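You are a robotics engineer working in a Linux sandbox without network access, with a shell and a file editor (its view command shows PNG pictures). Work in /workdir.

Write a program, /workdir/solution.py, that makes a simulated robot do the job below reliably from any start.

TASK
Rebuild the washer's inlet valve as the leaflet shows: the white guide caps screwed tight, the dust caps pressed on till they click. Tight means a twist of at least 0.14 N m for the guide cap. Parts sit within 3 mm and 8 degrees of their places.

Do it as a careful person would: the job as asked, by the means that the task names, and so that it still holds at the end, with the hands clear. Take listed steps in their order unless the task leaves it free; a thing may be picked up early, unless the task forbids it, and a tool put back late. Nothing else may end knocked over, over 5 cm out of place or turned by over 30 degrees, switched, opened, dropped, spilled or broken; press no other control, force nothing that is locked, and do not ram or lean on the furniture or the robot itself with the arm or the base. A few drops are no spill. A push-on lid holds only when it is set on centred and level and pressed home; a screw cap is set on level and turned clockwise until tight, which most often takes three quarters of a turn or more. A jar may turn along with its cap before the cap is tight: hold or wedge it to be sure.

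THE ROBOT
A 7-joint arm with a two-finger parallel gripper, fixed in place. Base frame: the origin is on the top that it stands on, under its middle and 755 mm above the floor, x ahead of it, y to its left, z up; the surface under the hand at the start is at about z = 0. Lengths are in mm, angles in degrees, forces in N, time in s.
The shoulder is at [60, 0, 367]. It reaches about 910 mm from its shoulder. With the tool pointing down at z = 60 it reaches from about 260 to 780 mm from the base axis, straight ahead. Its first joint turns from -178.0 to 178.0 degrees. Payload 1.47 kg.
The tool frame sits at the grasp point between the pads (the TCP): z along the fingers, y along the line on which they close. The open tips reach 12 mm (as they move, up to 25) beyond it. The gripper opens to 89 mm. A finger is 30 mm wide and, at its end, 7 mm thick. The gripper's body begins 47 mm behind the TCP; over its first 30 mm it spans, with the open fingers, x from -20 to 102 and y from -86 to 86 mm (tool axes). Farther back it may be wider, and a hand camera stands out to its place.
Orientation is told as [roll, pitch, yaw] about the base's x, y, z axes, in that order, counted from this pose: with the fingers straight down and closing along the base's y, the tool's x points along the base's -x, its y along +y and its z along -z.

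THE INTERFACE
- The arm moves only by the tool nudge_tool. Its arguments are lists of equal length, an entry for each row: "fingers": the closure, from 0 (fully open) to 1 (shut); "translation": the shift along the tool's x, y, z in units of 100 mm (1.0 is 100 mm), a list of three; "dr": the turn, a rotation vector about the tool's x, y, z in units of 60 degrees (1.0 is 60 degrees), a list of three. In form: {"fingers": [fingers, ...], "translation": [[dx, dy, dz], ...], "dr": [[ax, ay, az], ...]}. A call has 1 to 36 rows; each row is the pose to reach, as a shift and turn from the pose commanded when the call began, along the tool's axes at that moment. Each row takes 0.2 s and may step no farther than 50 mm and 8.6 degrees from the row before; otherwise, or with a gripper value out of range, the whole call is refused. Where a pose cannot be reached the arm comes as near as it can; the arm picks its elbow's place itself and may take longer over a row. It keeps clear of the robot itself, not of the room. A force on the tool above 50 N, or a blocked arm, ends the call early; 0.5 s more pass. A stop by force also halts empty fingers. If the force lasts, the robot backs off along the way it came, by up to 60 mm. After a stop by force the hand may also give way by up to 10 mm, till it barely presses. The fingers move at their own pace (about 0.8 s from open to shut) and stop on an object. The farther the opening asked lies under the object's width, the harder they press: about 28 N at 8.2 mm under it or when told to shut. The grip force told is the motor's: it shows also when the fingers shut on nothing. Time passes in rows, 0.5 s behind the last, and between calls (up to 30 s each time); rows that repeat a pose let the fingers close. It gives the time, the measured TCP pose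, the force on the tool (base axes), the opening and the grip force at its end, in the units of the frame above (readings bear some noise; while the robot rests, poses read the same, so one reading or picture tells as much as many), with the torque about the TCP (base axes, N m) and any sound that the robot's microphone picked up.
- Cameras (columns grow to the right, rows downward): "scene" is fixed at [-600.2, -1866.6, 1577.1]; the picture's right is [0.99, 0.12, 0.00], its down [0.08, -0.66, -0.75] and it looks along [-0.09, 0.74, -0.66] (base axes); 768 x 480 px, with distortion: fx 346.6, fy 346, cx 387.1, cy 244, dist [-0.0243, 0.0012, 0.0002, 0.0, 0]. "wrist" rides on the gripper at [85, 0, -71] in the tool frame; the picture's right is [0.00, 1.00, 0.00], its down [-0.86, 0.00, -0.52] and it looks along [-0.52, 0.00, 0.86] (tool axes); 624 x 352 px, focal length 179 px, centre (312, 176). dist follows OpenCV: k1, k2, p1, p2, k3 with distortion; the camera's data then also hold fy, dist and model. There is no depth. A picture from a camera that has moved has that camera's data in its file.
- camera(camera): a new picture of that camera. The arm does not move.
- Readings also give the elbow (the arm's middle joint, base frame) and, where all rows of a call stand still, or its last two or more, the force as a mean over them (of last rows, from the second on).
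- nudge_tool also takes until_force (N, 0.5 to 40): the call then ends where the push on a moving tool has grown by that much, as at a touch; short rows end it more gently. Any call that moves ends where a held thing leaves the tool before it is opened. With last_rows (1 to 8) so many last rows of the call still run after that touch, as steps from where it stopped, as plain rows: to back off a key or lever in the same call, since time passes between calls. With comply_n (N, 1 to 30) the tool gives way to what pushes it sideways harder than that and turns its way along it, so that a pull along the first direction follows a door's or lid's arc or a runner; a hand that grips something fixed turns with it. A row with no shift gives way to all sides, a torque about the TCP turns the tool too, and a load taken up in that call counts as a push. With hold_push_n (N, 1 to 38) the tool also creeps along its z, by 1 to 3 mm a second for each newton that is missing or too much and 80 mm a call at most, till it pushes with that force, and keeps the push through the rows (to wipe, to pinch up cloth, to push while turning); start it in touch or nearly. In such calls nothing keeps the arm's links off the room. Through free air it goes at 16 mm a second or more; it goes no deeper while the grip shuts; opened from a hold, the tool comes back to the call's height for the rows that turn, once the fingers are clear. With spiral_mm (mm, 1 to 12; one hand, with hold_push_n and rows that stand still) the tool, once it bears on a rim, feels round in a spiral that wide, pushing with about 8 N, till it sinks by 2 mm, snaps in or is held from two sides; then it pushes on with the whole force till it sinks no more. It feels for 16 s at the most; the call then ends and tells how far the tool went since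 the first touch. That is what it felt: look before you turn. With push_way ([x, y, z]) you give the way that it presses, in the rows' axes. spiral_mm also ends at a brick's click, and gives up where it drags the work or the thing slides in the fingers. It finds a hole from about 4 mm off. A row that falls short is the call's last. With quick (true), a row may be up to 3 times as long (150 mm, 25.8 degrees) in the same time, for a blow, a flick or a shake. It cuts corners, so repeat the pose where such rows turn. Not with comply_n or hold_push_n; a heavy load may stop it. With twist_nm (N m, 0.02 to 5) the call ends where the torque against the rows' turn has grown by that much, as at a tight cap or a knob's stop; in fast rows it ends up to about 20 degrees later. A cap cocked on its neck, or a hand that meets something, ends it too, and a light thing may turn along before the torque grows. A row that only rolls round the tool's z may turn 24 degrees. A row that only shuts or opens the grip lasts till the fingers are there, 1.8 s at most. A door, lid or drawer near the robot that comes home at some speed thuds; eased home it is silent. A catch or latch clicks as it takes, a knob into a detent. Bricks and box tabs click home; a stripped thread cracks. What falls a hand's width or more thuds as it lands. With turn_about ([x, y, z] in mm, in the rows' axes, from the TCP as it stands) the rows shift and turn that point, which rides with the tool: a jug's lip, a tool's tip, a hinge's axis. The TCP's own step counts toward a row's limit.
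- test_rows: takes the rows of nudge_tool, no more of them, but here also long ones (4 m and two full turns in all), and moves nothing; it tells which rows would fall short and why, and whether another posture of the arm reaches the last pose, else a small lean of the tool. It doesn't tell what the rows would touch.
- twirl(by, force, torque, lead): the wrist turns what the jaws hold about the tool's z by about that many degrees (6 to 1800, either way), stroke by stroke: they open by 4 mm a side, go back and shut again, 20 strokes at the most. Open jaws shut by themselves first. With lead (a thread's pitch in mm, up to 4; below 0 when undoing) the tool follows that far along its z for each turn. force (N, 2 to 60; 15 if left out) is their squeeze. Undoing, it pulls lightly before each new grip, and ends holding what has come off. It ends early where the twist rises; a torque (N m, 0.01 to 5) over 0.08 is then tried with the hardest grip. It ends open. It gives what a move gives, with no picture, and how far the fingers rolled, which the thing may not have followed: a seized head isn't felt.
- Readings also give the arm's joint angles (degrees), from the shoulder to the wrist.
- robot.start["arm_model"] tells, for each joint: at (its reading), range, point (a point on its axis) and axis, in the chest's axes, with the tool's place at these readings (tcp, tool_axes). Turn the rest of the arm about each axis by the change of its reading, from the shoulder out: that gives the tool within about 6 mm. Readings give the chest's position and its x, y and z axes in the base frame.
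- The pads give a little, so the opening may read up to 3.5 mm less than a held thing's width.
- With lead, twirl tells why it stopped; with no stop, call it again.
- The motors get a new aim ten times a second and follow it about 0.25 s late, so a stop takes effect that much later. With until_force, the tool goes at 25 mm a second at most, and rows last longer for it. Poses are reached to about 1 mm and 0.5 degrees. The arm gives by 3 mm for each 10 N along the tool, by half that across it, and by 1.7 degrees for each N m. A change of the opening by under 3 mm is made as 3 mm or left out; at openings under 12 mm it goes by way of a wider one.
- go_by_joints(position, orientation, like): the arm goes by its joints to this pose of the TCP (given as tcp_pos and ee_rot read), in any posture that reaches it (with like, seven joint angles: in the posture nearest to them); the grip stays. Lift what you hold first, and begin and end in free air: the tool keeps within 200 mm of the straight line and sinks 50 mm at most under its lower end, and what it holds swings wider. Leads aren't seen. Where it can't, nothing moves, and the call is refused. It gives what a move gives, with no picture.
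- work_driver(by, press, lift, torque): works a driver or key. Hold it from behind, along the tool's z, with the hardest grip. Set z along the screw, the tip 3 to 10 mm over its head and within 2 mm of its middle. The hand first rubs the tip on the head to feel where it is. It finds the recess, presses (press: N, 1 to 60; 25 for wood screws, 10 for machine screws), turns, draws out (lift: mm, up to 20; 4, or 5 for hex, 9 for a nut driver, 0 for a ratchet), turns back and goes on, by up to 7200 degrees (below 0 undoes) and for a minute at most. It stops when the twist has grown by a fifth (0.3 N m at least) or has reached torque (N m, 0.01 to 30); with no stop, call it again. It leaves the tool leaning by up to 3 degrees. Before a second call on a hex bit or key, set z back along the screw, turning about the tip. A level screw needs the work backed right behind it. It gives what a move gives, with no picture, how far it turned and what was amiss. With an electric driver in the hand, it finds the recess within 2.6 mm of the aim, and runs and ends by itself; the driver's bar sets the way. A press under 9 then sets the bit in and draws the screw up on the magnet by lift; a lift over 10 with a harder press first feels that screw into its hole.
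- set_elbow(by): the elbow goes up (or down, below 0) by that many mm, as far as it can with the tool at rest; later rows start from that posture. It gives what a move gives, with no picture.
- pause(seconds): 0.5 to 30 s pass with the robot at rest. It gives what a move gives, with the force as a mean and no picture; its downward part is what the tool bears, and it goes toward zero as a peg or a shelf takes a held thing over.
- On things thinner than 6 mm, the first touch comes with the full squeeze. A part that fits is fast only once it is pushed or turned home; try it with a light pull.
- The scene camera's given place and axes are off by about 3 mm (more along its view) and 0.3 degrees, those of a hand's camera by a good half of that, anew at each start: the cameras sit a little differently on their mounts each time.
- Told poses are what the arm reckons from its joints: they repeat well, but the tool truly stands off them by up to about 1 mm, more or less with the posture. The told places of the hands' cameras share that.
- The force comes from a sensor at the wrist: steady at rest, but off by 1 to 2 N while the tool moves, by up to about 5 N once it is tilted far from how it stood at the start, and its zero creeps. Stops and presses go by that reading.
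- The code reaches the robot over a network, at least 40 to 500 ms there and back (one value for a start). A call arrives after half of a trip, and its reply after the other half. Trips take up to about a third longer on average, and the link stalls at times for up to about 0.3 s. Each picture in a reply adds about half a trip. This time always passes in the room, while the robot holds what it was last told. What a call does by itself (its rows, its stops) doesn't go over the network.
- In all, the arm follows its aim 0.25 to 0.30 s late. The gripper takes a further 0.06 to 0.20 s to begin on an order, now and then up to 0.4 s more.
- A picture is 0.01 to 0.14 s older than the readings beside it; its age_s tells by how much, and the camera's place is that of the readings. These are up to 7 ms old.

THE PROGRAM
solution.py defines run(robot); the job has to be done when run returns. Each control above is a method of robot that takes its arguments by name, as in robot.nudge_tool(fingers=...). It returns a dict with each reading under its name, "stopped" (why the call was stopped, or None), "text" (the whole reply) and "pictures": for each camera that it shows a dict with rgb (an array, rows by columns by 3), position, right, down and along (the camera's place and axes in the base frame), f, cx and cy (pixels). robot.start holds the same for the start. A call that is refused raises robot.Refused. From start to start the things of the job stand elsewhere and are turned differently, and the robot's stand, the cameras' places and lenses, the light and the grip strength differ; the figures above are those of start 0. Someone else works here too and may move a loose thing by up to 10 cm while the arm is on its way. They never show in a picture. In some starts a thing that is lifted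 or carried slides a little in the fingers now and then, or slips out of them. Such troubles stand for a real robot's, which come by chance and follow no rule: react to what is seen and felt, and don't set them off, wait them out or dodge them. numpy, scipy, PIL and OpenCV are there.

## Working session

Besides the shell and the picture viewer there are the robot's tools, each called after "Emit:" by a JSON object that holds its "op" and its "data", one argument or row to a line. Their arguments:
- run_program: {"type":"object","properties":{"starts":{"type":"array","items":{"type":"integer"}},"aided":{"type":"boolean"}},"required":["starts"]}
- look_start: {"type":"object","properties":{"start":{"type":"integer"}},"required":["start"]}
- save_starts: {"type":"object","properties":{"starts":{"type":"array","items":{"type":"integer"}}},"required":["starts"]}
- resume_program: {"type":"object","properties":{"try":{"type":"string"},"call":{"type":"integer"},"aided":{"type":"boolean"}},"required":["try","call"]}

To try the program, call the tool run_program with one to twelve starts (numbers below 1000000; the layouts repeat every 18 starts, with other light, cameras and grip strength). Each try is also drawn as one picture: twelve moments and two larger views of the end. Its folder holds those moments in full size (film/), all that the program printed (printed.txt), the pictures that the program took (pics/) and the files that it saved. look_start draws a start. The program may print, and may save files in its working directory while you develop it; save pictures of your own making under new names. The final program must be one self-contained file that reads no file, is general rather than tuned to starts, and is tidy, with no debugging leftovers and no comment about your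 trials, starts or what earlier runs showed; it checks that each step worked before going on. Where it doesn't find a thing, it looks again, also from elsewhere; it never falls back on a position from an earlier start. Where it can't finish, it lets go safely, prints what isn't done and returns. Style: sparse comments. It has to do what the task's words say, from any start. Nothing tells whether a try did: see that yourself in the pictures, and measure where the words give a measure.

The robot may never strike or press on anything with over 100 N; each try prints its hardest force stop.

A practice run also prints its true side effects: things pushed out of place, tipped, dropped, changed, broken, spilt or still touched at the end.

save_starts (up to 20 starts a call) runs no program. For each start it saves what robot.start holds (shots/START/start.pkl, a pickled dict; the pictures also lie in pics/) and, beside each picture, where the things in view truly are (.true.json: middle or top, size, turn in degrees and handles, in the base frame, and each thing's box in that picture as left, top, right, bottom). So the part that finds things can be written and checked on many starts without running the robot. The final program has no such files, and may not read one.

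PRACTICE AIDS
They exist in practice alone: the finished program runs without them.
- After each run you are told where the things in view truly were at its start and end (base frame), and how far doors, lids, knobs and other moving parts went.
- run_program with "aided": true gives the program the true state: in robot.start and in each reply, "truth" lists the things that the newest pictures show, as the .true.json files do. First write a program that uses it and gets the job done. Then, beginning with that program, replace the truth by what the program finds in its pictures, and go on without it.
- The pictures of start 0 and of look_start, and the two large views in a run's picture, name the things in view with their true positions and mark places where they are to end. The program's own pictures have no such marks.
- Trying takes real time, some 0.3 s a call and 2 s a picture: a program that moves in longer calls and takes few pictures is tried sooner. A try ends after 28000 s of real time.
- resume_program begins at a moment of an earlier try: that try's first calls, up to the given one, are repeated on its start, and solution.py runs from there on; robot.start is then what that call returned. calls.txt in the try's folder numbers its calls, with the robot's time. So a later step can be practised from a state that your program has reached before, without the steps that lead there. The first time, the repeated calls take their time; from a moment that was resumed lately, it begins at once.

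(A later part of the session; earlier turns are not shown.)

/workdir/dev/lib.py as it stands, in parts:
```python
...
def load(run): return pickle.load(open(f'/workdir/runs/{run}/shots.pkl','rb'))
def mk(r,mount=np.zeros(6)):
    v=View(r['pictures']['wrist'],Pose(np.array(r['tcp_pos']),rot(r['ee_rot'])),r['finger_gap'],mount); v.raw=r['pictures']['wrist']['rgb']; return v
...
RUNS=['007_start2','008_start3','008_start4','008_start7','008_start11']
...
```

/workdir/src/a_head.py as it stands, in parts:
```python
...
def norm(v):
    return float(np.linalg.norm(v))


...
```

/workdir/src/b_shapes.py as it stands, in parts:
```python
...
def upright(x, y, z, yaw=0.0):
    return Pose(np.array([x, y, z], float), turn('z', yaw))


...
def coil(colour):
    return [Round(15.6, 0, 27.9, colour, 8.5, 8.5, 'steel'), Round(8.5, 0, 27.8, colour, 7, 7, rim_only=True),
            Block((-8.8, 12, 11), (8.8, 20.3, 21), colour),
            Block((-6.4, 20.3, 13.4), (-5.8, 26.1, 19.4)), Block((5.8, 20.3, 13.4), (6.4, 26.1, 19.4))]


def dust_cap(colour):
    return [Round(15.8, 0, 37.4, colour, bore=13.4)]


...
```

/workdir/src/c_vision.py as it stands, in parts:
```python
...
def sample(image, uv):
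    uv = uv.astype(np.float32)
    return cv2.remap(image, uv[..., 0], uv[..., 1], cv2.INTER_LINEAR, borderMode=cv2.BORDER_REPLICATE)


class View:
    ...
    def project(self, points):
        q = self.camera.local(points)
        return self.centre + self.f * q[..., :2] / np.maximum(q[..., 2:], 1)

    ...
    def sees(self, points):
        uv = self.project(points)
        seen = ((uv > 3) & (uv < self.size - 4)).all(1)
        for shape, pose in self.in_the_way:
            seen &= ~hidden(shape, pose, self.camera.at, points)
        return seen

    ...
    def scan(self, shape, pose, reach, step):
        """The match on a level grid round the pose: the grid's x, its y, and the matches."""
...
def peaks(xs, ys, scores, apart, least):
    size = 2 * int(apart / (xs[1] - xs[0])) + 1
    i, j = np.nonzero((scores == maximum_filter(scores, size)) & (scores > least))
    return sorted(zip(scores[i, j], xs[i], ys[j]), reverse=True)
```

View /workdir/v/a.png

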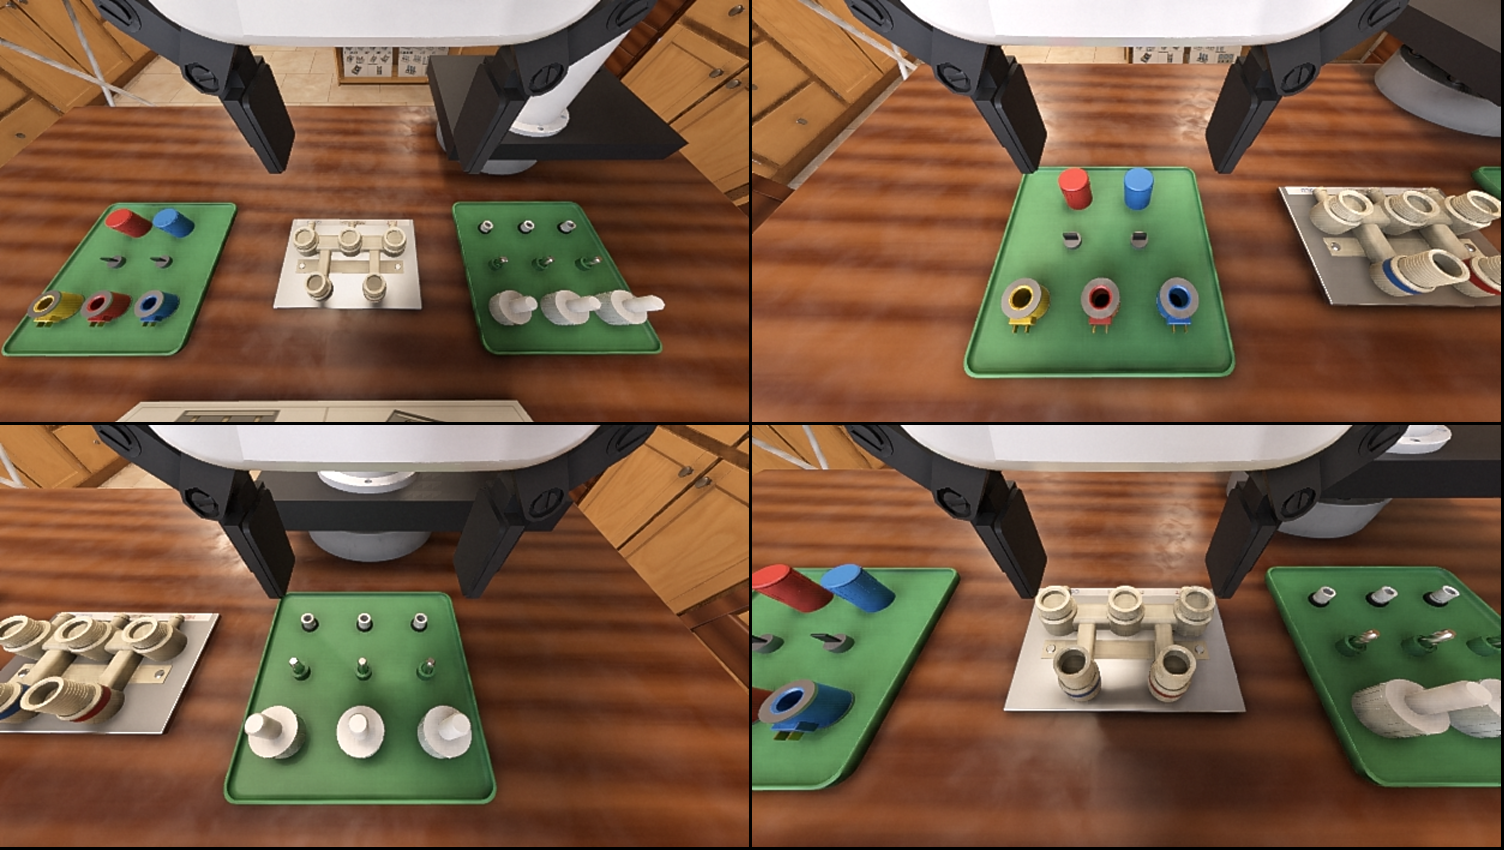

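```bash
cd /workdir/runs; cat */printed.txt | grep '>>' | sed 's/[0-9.]\+/N/g' | sort | uniq -c | sort -rn | cut -c1-520 | head -24; sed -n 1,400p 008_start3/printed.txt | grep -n -A8 'guide cap (-64' | cut -c1-220; grep -h -B3 -A8 'LOST' 00[456]*/printed.txt | cut -c1-250 | head -40
```

```text
    121    >> ["stopped in row N: the force on the tool changed by as much as was asked; the commanded pose now lies on the row's line, as far along as the tool got"]
     15    >> ['stopped in row N: the torque grew by the amount asked; the commanded pose is now the measured one']
     10    >> ['heard: snap']
      2    >> ['heard: thud']
      1    >> ['stopped in row N: the held thing left the tool; the commanded pose is now the measured one']
77:===== guide cap (-64, -20)
78-pre t187 [350.6, 64.6, 99.0] e [ 0.6 -0.4 -0. ] F [0.1, -0.3, 0.0] Tz 0.01 gap 59.6 0.0 J [-55, 5, 64, 163, -16, 15, 24]
79-   truth [350.0, 65.0, 35.0] -90.0 0
80-shut t192 [350.5, 64.8, 41.3] e [ 0.5 -0.2  0.3] F [0.2, -0.3, 0.2] Tz 0.02 gap 38.0 23.3 J [-23, 22, 22, 156, -63, 9, 60]
81-hover t200 [262.3, -219.4, 137.9] e [ 0.2  0.3 -0.1] F [0.3, 0.0, -0.2] Tz 0.01 gap 38.0 23.5 J [-72, -9, 27, 164, 10, 24, -54]
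82-   truth [262.0, -219.0, 132.0] -90.0 0 in hand [-0.3  0.4  0.1] body (array([ 281., -284.]), -91.0)
83-   >> ["stopped in row 3: the force on the tool changed by as much as was asked; the commanded pose now lies on the row's line, as far along as the tool got"]
84-down t210 [262.3, -219.7, 76.8] e [ 0.2 -0.   0. ] F [0.1, 0.1, -0.3] Tz 0.01 gap 38.0 23.0 J [-71, 9, 19, 163, -18, 9, -34]
85-   bottom at 40.8 of 40.3
lift [186.6, 110.1, 60.1] [0.3, -16.0, 179.9] F [0.1, -0.3, -0.8] Tz -0.02 gap 9.2 11.7 J [10, 3, 29, 175, 29, 17, 10] 
hover [230.8, -169.9, 108.2] [-0.2, -16.0, -180.0] F [-0.2, -0.2, -0.5] Tz -0.02 gap 9.2 11.9 J [-37, -3, -3, 164, -19, 33, -23] 
   truth [224.0, -170.0, 83.0] -90.0 0 body (array([ 237., -236.]), -96.0)
LOST
lost [300.2, -150.0, 180.4] [0.0, 0.2, -179.9] F [0.1, 0.0, -0.4] Tz -0.02 gap 9.2 12.1 J [-29, -21, -4, 165, -2, 36, -31] 
{'name': 'valve diaphragm', 'centre': [224.0, -170.0, 83.0], 'size': [20.0, 20.0, 16.0], 'yaw': -90.0, 'tilt': 0, 'foot_top_z': [75.0, 91.0]}
===== valve diaphragm (0, -20)
pre [186.5, 44.6, 67.7] [0.1, -16.0, 179.9] F [-0.4, -0.2, -1.0] Tz -0.02 gap 28.3 0.0 J [-1, -4, 22, 181, 22, 20, 0] 
   truth [180.0, 45.0, 13.0] -90.0 0
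shut [187.0, 44.8, 38.3] [0.1, -16.0, 179.9] F [-0.1, -0.2, -0.6] Tz -0.02 gap 8.7 13.0 J [0, 10, 16, 178, 13, 7, 4] ['mean force: [0.0, -0.28, -0.23]']
lift [186.5, 45.5, 59.9] [0.1, -16.0, 179.9] F [0.0, -0.4, -0.7] Tz -0.03 gap 8.7 12.7 J [-3, 0, 23, 180, 20, 16, 0] 
hover [224.3, -233.5, 107.8] [0.1, -16.0, 179.9] F [-0.4, -0.4, -0.7] Tz -0.02 gap 8.7 12.6 J [-39, 3, -10, 157, -22, 33, -29] 
   truth [217.0, -233.0, 83.0] -90.0 0 body (array([ 237., -236.]), -96.0)
LOST
lost [300.3, -149.8, 180.2] [-0.2, 0.0, 179.9] F [-0.1, -0.3, -0.4] Tz -0.01 gap 8.7 12.7 J [-28, -21, -4, 165, -2, 36, -30] 
{'name': 'valve diaphragm', 'centre': [217.0, -233.0, 83.0], 'size': [20.0, 20.0, 16.0], 'yaw': -90.0, 'tilt': 0, 'foot_top_z': [75.0, 91.0]}
===== valve diaphragm (64, -20)
pre [187.0, -19.5, 67.9] [-0.1, -16.0, 180.0] F [0.0, -0.4, -0.8] Tz -0.03 gap 28.3 0.1 J [60, -36, -97, 176, -73, 46, 39] 
   truth [180.0, -20.0, 13.0] -90.0 0
shut [186.5, -20.2, 37.7] [-0.1, -16.0, 180.0] F [0.2, -0.4, -1.0] Tz -0.02 gap 9.2 11.2 J [78, -38, -118, 172, -86, 44, 48] ['mean force: [0.07, -0.33, -0.56]']
lift [186.5, -20.2, 59.9] [0.0, -16.0, 180.0] F [0.1, -0.3, -0.9] Tz -0.02 gap 9.2 10.4 J [66, -33, -103, 175, -75, 42, 41] 
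hover [216.9, -297.2, 107.7] [-0.1, -16.0, 180.0] F [-0.2, -0.3, -0.8] Tz -0.02 gap 9.2 10.9 J [44, -47, -101, 143, -69, 67, -5] 
   truth [211.0, -297.0, 83.0] -90.0 0 body (array([ 237., -236.]), -96.0)
LOST
lost [299.4, -149.8, 179.7] [-0.1, 0.0, -179.9] F [-0.3, -0.2, -0.4] Tz -0.01 gap 9.2 11.4 J [33, -53, -72, 160, -60, 62, 12] 
{'name': 'valve diaphragm', 'centre': [211.0, -297.0, 83.0], 'size': [20.0, 20.0, 16.0], 'yaw': -90.0, 'tilt': 0, 'foot_top_z': [75.0, 91.0]}
===== steel plunger (-64, -20)
pre [243.3, 110.3, 78.5] [0.1, -8.2, 179.9] F [-0.2, -0.1, -0.6] Tz -0.01 gap 22.7 0.1 J [108, -10, -92, 172, -28, 17, 45] 
   truth [240.0, 110.0, 20.0] -90.0 0
shut [243.1, 109.8, 48.4] [0.0, -7.9, 179.9] F [-0.2, -0.3, -0.5] Tz -0.01 gap 9.2 27.2 J [163, -14, -149, 170, -40, 8, 54] ['mean force: [-0.22, -0.2, -0.37]']
lift [243.4, 109.7, 70.4] [0.0, -7.9, 179.9] F [-0.2, -0.2, -0.7] Tz -0.01 gap 8.7 28.0 J [129, -7, -109, 173, -17, 13, 38] 
hover [227.2, -170.4, 129.4] [-0.1, -8.1, -180.0] F [-0.1, -0.2, -0.8] Tz -0.02 gap 8.7 28.1 J [25, -47, -80, 165, -66, 60, 5] 
--
   !! stopped in row 4: the held thing left the tool; the commanded pose is 
hover [220.2, -160.6, 161.4] [-0.1, 0.1, 173.9] F [0.1, -0.3, -0.2] Tz -0.02 gap 22.1 0.1 J [3, -53, -64, 172, -59, 57, 1] ['mean force: [-0.08, -0.51, -0.15]']
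   truth [293.0, -547.0, 19.0] -92.0 0 body (array([ 234., -226.]), -96.0)
LOST
lost [300.4, -149.8, 179.9] [0.0, -0.2, -180.0] F [-0.2, -0.6, -0.4] Tz -0.02 gap 22.1 0.2 J [27, -42, -65, 161, -50, 52, 5] 
{'name': 'red solenoid coil', 'centre': [293.0, -547.0, 19.0], 'size': [31.0, 34.0, 28.0], 'yaw': -92.0, 'tilt': 0, 'foot_top_z': [5.0, 33.0]}
===== yellow solenoid coil (0, -20)
```

```bash
cd /workdir; python - <<'E'
import json,glob,math,numpy as np
for s in range(18):
    T={}
    for f in glob.glob(f'shots/{s}/pics/*.true.json'):
        d=json.load(open(f)); d=d if isinstance(d,list) else d.get('things',d)
        for t in d: T[(t['name'],tuple(t['centre']))]=t
    b=[t for t in T.values() if 'body' in t['name']][0]; y=math.radians(b['yaw']); c=b['centre']
    seat=(c[0]-64*math.cos(y)+20*math.sin(y), c[1]-64*math.sin(y)-20*math.cos(y))
    print(s,c[:2],b['yaw'],'seat r %.0f'%math.hypot(seat[0]-60,seat[1]),sorted({(t['name'],*t['centre'][:2]) for t in T.values() if not any(k in t['name'] for k in('body','coil','dust','screen','plunger','guide','diaph'))}), [t['centre'][:2] for t in T.values() if 'plunger' in t['name']][:1])
E
grep -h -E '^(hover|down)' runs/008_start{4,7,11}/printed.txt | awk '{print}' | cut -c1-170 | grep -E 'gap (38|31|30)' | head -24
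```

```text
0 [237.0, -236.0] -96.0 seat r 236 [('green parts tray', 240.0, 45.0), ('inlet valve leaflet', 490.0, -250.0), ('sparkling water jug', 580.0, 120.0)] []
1 [239.0, -225.0] -97.0 seat r 231 [('green parts tray', 240.0, -545.0)] [[240.0, 110.0]]
2 [226.0, -192.0] -92.0 seat r 195 [('inlet valve leaflet', 490.0, -200.0), ('juice jug', 580.0, -570.0)] []
3 [281.0, -284.0] -91.0 seat r 299 [] [[290.0, 60.0]]
4 [246.0, -222.0] -106.0 seat r 241 [('green parts tray', 240.0, -545.0), ('inlet valve leaflet', 490.0, -250.0), ('juice jug', 580.0, -620.0)] []
5 [299.0, -236.0] -86.0 seat r 276 [] [[290.0, 110.0]]
6 [292.0, -233.0] -87.0 seat r 269 [] []
7 [248.0, -297.0] -94.0 seat r 289 [('green parts tray', 240.0, -595.0)] [[240.0, 60.0]]
8 [252.0, -271.0] -86.0 seat r 268 [('green parts tray', 240.0, -595.0), ('inlet valve leaflet', 490.0, -300.0)] [[240.0, 60.0]]
9 [289.0, -290.0] -89.0 seat r 307 [] [[290.0, 60.0]]
10 [232.0, -297.0] -90.0 seat r 278 [('green parts tray', 240.0, -595.0)] [[240.0, 60.0]]
11 [290.0, -282.0] -92.0 seat r 304 [('green parts tray', 290.0, -5.0), ('inlet valve leaflet', 540.0, -300.0), ('sparkling water jug', 630.0, 70.0)] []
12 [293.0, -227.0] -91.0 seat r 269 [] [[290.0, 110.0]]
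13 [244.0, -298.0] -88.0 seat r 285 [('inlet valve leaflet', 490.0, -300.0), ('sparkling water jug', 580.0, 70.0)] [[240.0, 60.0]]
14 [293.0, -286.0] -91.0 seat r 308 [('green parts tray', 290.0, -5.0), ('inlet valve leaflet', 540.0, -300.0), ('sparkling water jug', 630.0, 70.0)] [[290.0, 60.0]]
15 [288.0, -285.0] -95.0 seat r 306 [('green parts tray', 290.0, -5.0), ('inlet valve leaflet', 540.0, -300.0)] [[290.0, 60.0]]
16 [270.0, -300.0] -90.0 seat r 303 [] [[290.0, 60.0]]
17 [270.0, -300.0] -90.0 seat r 303 [] [[290.0, 60.0]]
hover t562 [242.8, -154.0, 153.9] e [-1.6 -1.   0.3] F [0.6, 0.5, -0.5] Tz 0.0 gap 30.8 27.8 J [-16, -29, -32, 174, -27, 34, -6]
down t568 [243.6, -153.3, 120.5] e [-0.8 -0.3  0. ] F [1.2, 0.8, -0.2] Tz 0.0 gap 30.8 26.7 J [-14, -17, -35, 175, -26, 21, -7]
down t572 [244.0, -153.2, 105.7] e [-0.4 -0.2  0. ] F [1.2, 0.6, -0.5] Tz 0.0 gap 30.8 26.7 J [-12, -11, -37, 175, -24, 15, -9]
down t574 [244.0, -153.4, 96.9] e [-0.4 -0.4  0. ] F [0.6, 0.8, 0.9] Tz 0.0 gap 30.8 27.5 J [-9, -7, -38, 174, -21, 12, -11]
hover t600 [225.1, -215.5, 153.7] e [-1.7 -1.   0.1] F [1.0, 0.7, -0.4] Tz 0.0 gap 30.8 22.3 J [-17, -22, -43, 167, -28, 32, -18]
down t606 [225.4, -215.1, 125.5] e [-1.4 -0.6  0. ] F [0.7, 0.5, -0.2] Tz 0.0 gap 30.8 22.7 J [-13, -13, -46, 168, -24, 23, -21]
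down t609 [225.6, -214.8, 114.6] e [-1.2 -0.3  0. ] F [1.1, 1.3, -0.6] Tz 0.01 gap 30.8 22.4 J [-10, -9, -48, 168, -20, 19, -23]
down t610 [225.6, -214.7, 114.0] e [-1.2 -0.2  0. ] F [1.4, 1.0, -0.7] Tz 0.01 gap 30.8 22.9 J [-10, -9, -48, 168, -20, 19, -23]
hover t634 [208.0, -276.9, 154.1] e [-1.1 -0.9  0.5] F [0.9, 0.7, -0.3] Tz 0.0 gap 30.8 22.3 J [-11, -15, -55, 160, -23, 31, -29]
down t641 [208.1, -276.4, 115.6] e [-1.  -0.4  0. ] F [1.6, 1.1, -0.5] Tz 0.0 gap 30.8 22.5 J [1, -1, -63, 161, 0, 19, -46]
down t643 [208.4, -276.5, 109.2] e [-0.7 -0.5  0. ] F [1.3, 1.6, -0.7] Tz 0.0 gap 30.8 22.4 J [1, 3, -61, 161, 10, 18, -53]
down t647 [208.4, -276.7, 97.7] e [-0.7 -0.7  0. ] F [1.0, 1.9, 0.7] Tz 0.0 gap 30.8 22.0 J [-4, 8, -52, 160, 24, 16, -63]
hover t739 [299.2, -198.0, 136.8] e [ 0.  -0.2  0.3] F [1.1, 0.6, 0.3] Tz 0.02 gap 31.6 27.3 J [-44, -6, 4, 161, 1, 25, -40]
down t745 [299.1, -198.2, 99.2] e [-0.1 -0.4  0. ] F [1.1, 0.7, 0.1] Tz 0.01 gap 31.6 27.1 J [-44, 4, 4, 161, -1, 16, -39]
down t747 [299.1, -198.2, 99.1] e [-0.1 -0.4  0. ] F [1.2, 0.8, 0.2] Tz 0.01 gap 31.6 27.3 J [-44, 4, 4, 161, -1, 16, -39]
down t748 [299.0, -198.1, 99.0] e [-0.2 -0.3  0. ] F [1.1, 0.6, 0.1] Tz 0.01 gap 31.6 27.1 J [-44, 4, 4, 161, -1, 16, -39]
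hover t790 [279.3, -267.2, 136.3] e [-0.  -0.2 -0.2] F [1.1, 0.6, 0.2] Tz 0.01 gap 31.6 27.3 J [-46, 0, -5, 154, 0, 26, -51]
down t797 [279.7, -268.1, 99.3] e [ 0.4 -1.1  0. ] F [0.9, 0.8, 0.5] Tz 0.0 gap 31.6 27.3 J [-46, 8, -5, 154, 2, 18, -52]
down t798 [279.4, -267.1, 98.7] e [ 0.1 -0.1  0. ] F [0.9, 0.7, 0.4] Tz 0.0 gap 31.6 27.6 J [-46, 8, -5, 154, 2, 18, -52]
down t799 [279.3, -267.2, 98.6] e [-0.  -0.2  0. ] F [0.9, 0.7, 0.7] Tz 0.0 gap 31.6 26.9 J [-46, 8, -5, 154, 2, 18, -52]
hover t199 [232.3, -232.2, 138.4] e [-0.3 -0.4  0.4] F [0.1, -0.1, -0.3] Tz 0.0 gap 38.1 21.0 J [-48, -10, -6, 165, -3, 25, -52]
down t210 [232.2, -232.1, 75.8] e [-0.4 -0.3  0. ] F [-0.2, -0.1, 0.4] Tz 0.01 gap 38.1 20.9 J [-48, 7, -5, 165, 3, 8, -56]
hover t290 [228.8, -295.5, 138.4] e [0.2 0.1 0.4] F [-0.1, 0.0, -0.1] Tz 0.01 gap 38.1 20.4 J [-66, -1, 6, 155, -3, 27, -57]
down t300 [228.3, -295.3, 77.0] e [-0.3  0.3  0. ] F [-0.1, 0.1, 0.3] Tz -0.01 gap 38.1 20.0 J [-69, 13, 7, 154, -12, 14, -50]
```

```bash
cd /workdir/runs; grep -A14 -E '===== (guide cap \(-64|red sol)' 007_start2/printed.txt | cut -c1-200; grep -A6 -E '===== (valve diaphragm \(-64|steel plunger \(-64)' 007_start2/printed.txt | cut -c1-200
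```

```text
===== guide cap (-64, -20)
pre t198 [300.0, 165.2, 99.0] e [ 0.   0.2 -0. ] F [0.0, -0.3, 0.3] Tz 0.01 gap 60.4 0.2 J [25, 1, 10, 165, 0, 14, 35]
   truth [300.0, 165.0, 35.0] -90.0 0
shut t202 [300.0, 164.5, 39.7] e [ 0.  -0.5 -0.3] F [0.0, -0.2, 0.2] Tz 0.0 gap 38.0 27.5 J [32, 18, 0, 162, -11, 0, 43]
lift t204 [299.9, 164.3, 61.7] e [-0.1 -0.7 -0.3] F [0.2, -0.1, 0.0] Tz 0.0 gap 38.0 27.8 J [28, 12, 4, 164, -10, 5, 41]
hover t209 [208.3, -127.4, 131.8] e [ 0.1 -0.1 -0.2] F [0.3, -0.5, -0.1] Tz 0.01 gap 38.0 27.9 J [2, -54, -70, 178, -69, 54, 1]
   truth [209.0, -127.0, 127.0] -90.0 0 in hand [0.7 0.4 0.2] body (array([ 226., -192.]), -92.0)
near t210 [208.5, -127.3, 114.1] e [0.3 0.  0.1] F [0.0, -0.1, -0.1] Tz 0.01 gap 38.0 27.9 J [6, -47, -76, 178, -74, 48, 4]
   >> ["stopped in row 5: the force on the tool changed by as much as was asked; the commanded pose now lies on the row's line, as far along as the tool got"]
down t220 [207.8, -127.5, 75.4] e [-0.4 -0.2  0. ] F [-0.4, -0.4, -1.1] Tz 0.01 gap 38.0 27.3 J [24, -38, -98, 174, -90, 37, 15]
   bottom at 40.4
  turn 150 t225 [207.8, -127.5, 74.4] e [-0.4 -0.2 -0.2] F [1.6, 0.0, -5.0] Tz 0.02 gap 38.0 27.5 J [26, -36, -98, 174, -90, 36, 165]
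  turn 191 t227 [207.0, -126.5, 74.3] e [-1.2  0.8 -0. ] F [-0.3, 4.1, 3.9] Tz 0.01 gap 38.0 27.3 J [-12, -2, -44, 180, -39, 2, 174]
  turn 341 t241 [207.9, -125.9, 73.3] e [-0.3  1.4 -0.2] F [0.3, 1.8, -3.0] Tz 0.05 gap 38.0 22.6 J [-7, -2, -48, 180, -40, 2, 55]
  turn 461 t246 [208.2, -126.8, 71.8] e [-0.   0.5 -1. ] F [0.2, 2.3, -0.7] Tz 0.03 gap 38.0 22.4 J [-24, -1, -29, 181, -32, 1, 170]
--
===== red solenoid coil (-64, -20)
pre t581 [296.4, -495.1, 74.4] e [-0.6 -0.1 -0.2] F [-0.2, -0.2, -0.1] Tz 0.01 gap 53.1 0.1 J [-65, 38, 0, 109, 0, 33, -64]
   truth [297.0, -495.0, 19.0] -90.0 0
shut t586 [295.4, -495.7, 40.0] e [ 0.  -0.7  0.4] F [-0.2, -0.1, 0.2] Tz 0.01 gap 30.7 27.5 J [-65, 43, 0, 108, 0, 29, -64]
lift t587 [295.1, -494.5, 61.4] e [-0.3  0.5 -0.2] F [-0.3, -0.2, -0.6] Tz 0.01 gap 30.7 27.7 J [-65, 39, 0, 109, 0, 31, -64]
hover t592 [335.0, -26.8, 151.2] e [0.2 0.  0.6] F [-0.2, -0.5, -0.6] Tz 0.01 gap 30.7 27.3 J [-21, -17, 18, 168, 11, 28, 18]
   truth [336.0, -27.0, 130.0] -121.0 0 in hand [-0.4  0.6 -0.6] body (array([319., -92.]), -121.0)
near t594 [334.9, -26.8, 132.9] e [0.1 0.  0.3] F [-0.2, -0.3, -0.6] Tz 0.01 gap 30.7 27.5 J [-22, -12, 19, 168, 10, 23, 19]
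   >> ["stopped in row 36: the force on the tool changed by as much as was asked; the commanded pose now lies on the row's line, as far along as the tool got"]
down t602 [335.2, -26.8, 97.5] e [0.4 0.  0. ] F [-0.4, -0.4, 0.4] Tz 0.02 gap 30.7 27.8 J [-25, -1, 20, 168, 1, 13, 25]
   bottom at 62.9
after t607 [334.7, -26.6, 134.5] e [-0.1  0.2 -0.5] F [-0.4, -0.1, -0.2] Tz 0.02 gap 60.1 0.0 J [-22, -12, 19, 168, 10, 24, 19]
   truth [336.0, -27.0, 76.0] -121.0 0 [62.0, 90.0] aim [334.8 -26.8] body (array([319., -92.]), -121.0)
===== yellow solenoid coil (0, -20)
pre t613 [297.0, -560.1, 74.8] e [ 0.  -0.1  0.2] F [-0.2, -0.3, 0.0] Tz 0.01 gap 53.1 0.2 J [-68, 47, 2, 92, -2, 41, -66]
===== valve diaphragm (-64, -20)
pre t38 [183.1, 159.8, 74.3] e [ 0.1 -0.2  0.1] F [-0.1, 0.2, 0.0] Tz 0.01 gap 36.3 0.0 J [50, -2, 7, 176, 34, 11, 23]
   truth [180.0, 160.0, 13.0] -90.0 0
shut t42 [182.9, 159.7, 39.1] e [-0.1 -0.3 -0.1] F [0.2, 0.1, 0.8] Tz 0.0 gap 12.5 1.5 J [43, 15, 20, 169, 68, 1, -5]
lift t44 [182.8, 159.4, 61.2] e [-0.2 -0.6 -0. ] F [0.0, 0.0, 0.1] Tz 0.0 gap 11.9 1.7 J [52, 4, 8, 174, 47, 7, 13]
hover t48 [211.1, -127.4, 112.1] e [-0.2 -0.1 -0.1] F [0.1, -0.3, 0.1] Tz 0.0 gap 11.9 1.6 J [-27, -18, -15, 178, -22, 26, -22]
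   truth [208.0, -127.0, 86.0] -90.0 0 in hand [-0.1  0.4  0.1] body (array([ 226., -192.]), -92.0)
--
===== valve diaphragm (-64, -20)
pre t58 [367.7, -262.6, 74.1] e [ 0.1  0.4 -0.2] F [0.2, -0.3, 0.1] Tz 0.0 gap 35.6 0.0 J [-35, 22, -4, 138, -5, 25, -34]
   truth [365.0, -263.0, 9.0] -112.0 105
===== valve diaphragm (0, -20)
pre t63 [185.6, 94.7, 73.4] e [-0.2 -0.3 -0.3] F [0.2, -0.3, 0.2] Tz 0.0 gap 35.6 0.0 J [36, -5, 0, 179, 25, 19, 11]
   truth [180.0, 95.0, 13.0] -90.0 0
shut t68 [185.9, 95.0, 38.5] e [ 0.1  0.  -0.2] F [-0.1, -0.2, 2.5] Tz 0.0 gap 10.6 5.3 J [36, 12, 8, 173, 57, 9, -13]
--
===== steel plunger (-64, -20)
pre t120 [242.8, 159.7, 82.0] e [ 0.2 -0.3  0.4] F [0.0, -0.3, 0.3] Tz -0.01 gap 31.4 0.1 J [31, 1, 11, 170, 15, 15, 27]
   truth [240.0, 160.0, 20.0] -90.0 0
shut t124 [243.1, 159.6, 46.7] e [ 0.5 -0.4  0.1] F [-0.2, -0.4, -0.1] Tz 0.0 gap 9.2 28.1 J [30, 13, 12, 168, 17, 5, 24]
lift t126 [242.6, 160.4, 68.2] e [ 0.   0.4 -0.4] F [0.3, -0.3, -0.1] Tz -0.01 gap 9.2 28.0 J [31, 5, 11, 169, 16, 11, 26]
hover t130 [210.2, -126.9, 119.9] e [-0.6  0.4  0.3] F [0.0, -0.1, -0.1] Tz 0.0 gap 8.9 28.1 J [-29, -22, -13, 179, -19, 28, -24]
   truth [208.0, -127.0, 93.0] -90.0 1 in hand [ 0.4 -0.1 -0.3] body (array([ 226., -192.]), -92.0)
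```

```bash
cd /workdir/dev; cat > t15.py <<'E'
from lib import *
M=pickle.load(open('v/mounts.pkl','rb'))
K={'valve diaphragm':(DIAPHRAGM,.65),'steel plunger':(PLUNGER+[HOLDER],.33),'guide cap':(GUIDE_CAP,.6),'inlet screen':(SCREEN,.45)}
for c in('red','yellow','blue'): K[c+' solenoid coil']=([p for p in coil(c) if isinstance(p,Round)],.47)
for c in('red','blue'): K[c+' dust cap']=(dust_cap(c),.65)
for run in RUNS:
    S=load(run)
    v=mk(S[0][1],M[run][3:])
    xs,ys=np.arange(60,560,4.),np.arange(-850,350,4.)
    P=np.stack(np.meshgrid(xs,ys,5.,indexing='ij'),-1)[:,:,0]
    g=sample(v.colour['green'],v.project(P))*v.sees(P.reshape(-1,3)).reshape(P.shape[:2])
    g=cv2.blur(g,(55,55),borderType=cv2.BORDER_CONSTANT)
    print(run,np.array(peaks(xs,ys,g,150,.1)).round(2).tolist())
    for i in (5,6):
        r=S[i][1]; v=mk(r,M[run][3:]); t0=time.time()
        c=[t for t in r['truth'] if 'tray' in t['name']]; c=min(c,key=lambda t:abs(t['centre'][1]-r['tcp_pos'][1]))['centre']
        F=[]
        for n,(sh,typ) in K.items():
            for s,x,y in peaks(*v.scan(sh,upright(*c[:2],5,-90),115,1.5),8,.45*typ): F.append((s/typ,n,x,y))
        F.sort(reverse=True); keep=[];out=[]
        for s,n,x,y in F:
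            t=min(r['truth'],key=lambda t:norm(np.array(t['centre'][:2])-[x,y])); d=norm(np.array(t['centre'][:2])-[x,y])
            ok=d<5 and t['name']==n
            sup=any(math.hypot(x-a,y-b)<22 for a,b in keep)
            if not sup: keep.append((x,y))
            if not sup or s>.7: out.append('%s%s:%.2f'%('' if ok else '(' if sup else '!!',n[:3]+n.split()[-1][:3],s))
        print('  ',c[:2],'%.1fs'%(time.time()-t0),' '.join(out))
E
python t15.py
```

```text
007_start2 [[0.76, 236.0, 94.0], [0.7, 244.0, -498.0]]
   [240.0, 95.0] 2.7s guicap:1.10 guicap:1.00 valdia:0.95 steplu:0.91 valdia:0.84 guicap:0.84 (steplu:0.83 (steplu:0.80 valdia:0.78 steplu:0.75 steplu:0.57
   [240.0, -495.0] 2.7s blucoi:1.12 blucap:1.02 yelcoi:0.99 redcoi:0.96 redcap:0.91 inlscr:0.88 inlscr:0.78 (inlscr:0.71
008_start3 [[0.81, 288.0, -6.0], [0.73, 288.0, -598.0]]
   [290.0, -595.0] 2.8s blucoi:1.48 redcoi:1.41 yelcoi:1.27 blucap:1.07 redcap:1.02 inlscr:0.95 inlscr:0.87 (inlscr:0.77
   [290.0, -5.0] 2.8s guicap:1.16 guicap:1.11 valdia:1.07 valdia:1.01 steplu:0.98 steplu:0.98 guicap:0.97 valdia:0.96 (steplu:0.88 steplu:0.87 (steplu:0.86 (steplu:0.79 !!inlscr:0.47
008_start4 [[0.79, 236.0, 46.0], [0.72, 240.0, -546.0]]
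   [240.0, -545.0] 2.7s blucoi:1.30 yelcoi:1.19 redcoi:1.08 blucap:1.07 (inlscr:0.98 (inlscr:0.90 redcap:0.81 inlscr:0.78 inlscr:0.76
   [240.0, 45.0] 2.7s steplu:1.11 guicap:1.05 guicap:1.05 valdia:0.98 steplu:0.96 valdia:0.94 valdia:0.92 steplu:0.90 guicap:0.85 (steplu:0.84 (steplu:0.80
008_start7 [[0.8, 240.0, -2.0], [0.71, 236.0, -594.0]]
   [240.0, -595.0] 2.7s redcoi:1.24 blucoi:1.22 yelcoi:1.20 blucap:1.07 redcap:0.95 (inlscr:0.92 inlscr:0.85 inlscr:0.74 (inlscr:0.72 !!inlscr:0.53 !!steplu:0.48
   [240.0, -5.0] 2.8s steplu:1.21 guicap:1.12 guicap:1.08 valdia:1.02 valdia:1.01 valdia:0.94 steplu:0.92 steplu:0.91 guicap:0.91 (steplu:0.77 (steplu:0.75 (steplu:0.73
008_start11 [[0.8, 292.0, -6.0], [0.73, 288.0, -598.0]]
   [290.0, -595.0] 2.8s blucoi:1.36 redcoi:1.27 yelcoi:1.21 blucap:1.07 redcap:0.97 !!inlscr:0.91 inlscr:0.86 inlscr:0.84 (inlscr:0.76
   [290.0, -5.0] 2.9s guicap:1.16 guicap:1.06 valdia:0.93 valdia:0.90 guicap:0.88 steplu:0.84 (steplu:0.83 steplu:0.82 valdia:0.82 (steplu:0.80 steplu:0.77 !!inlscr:0.49
```

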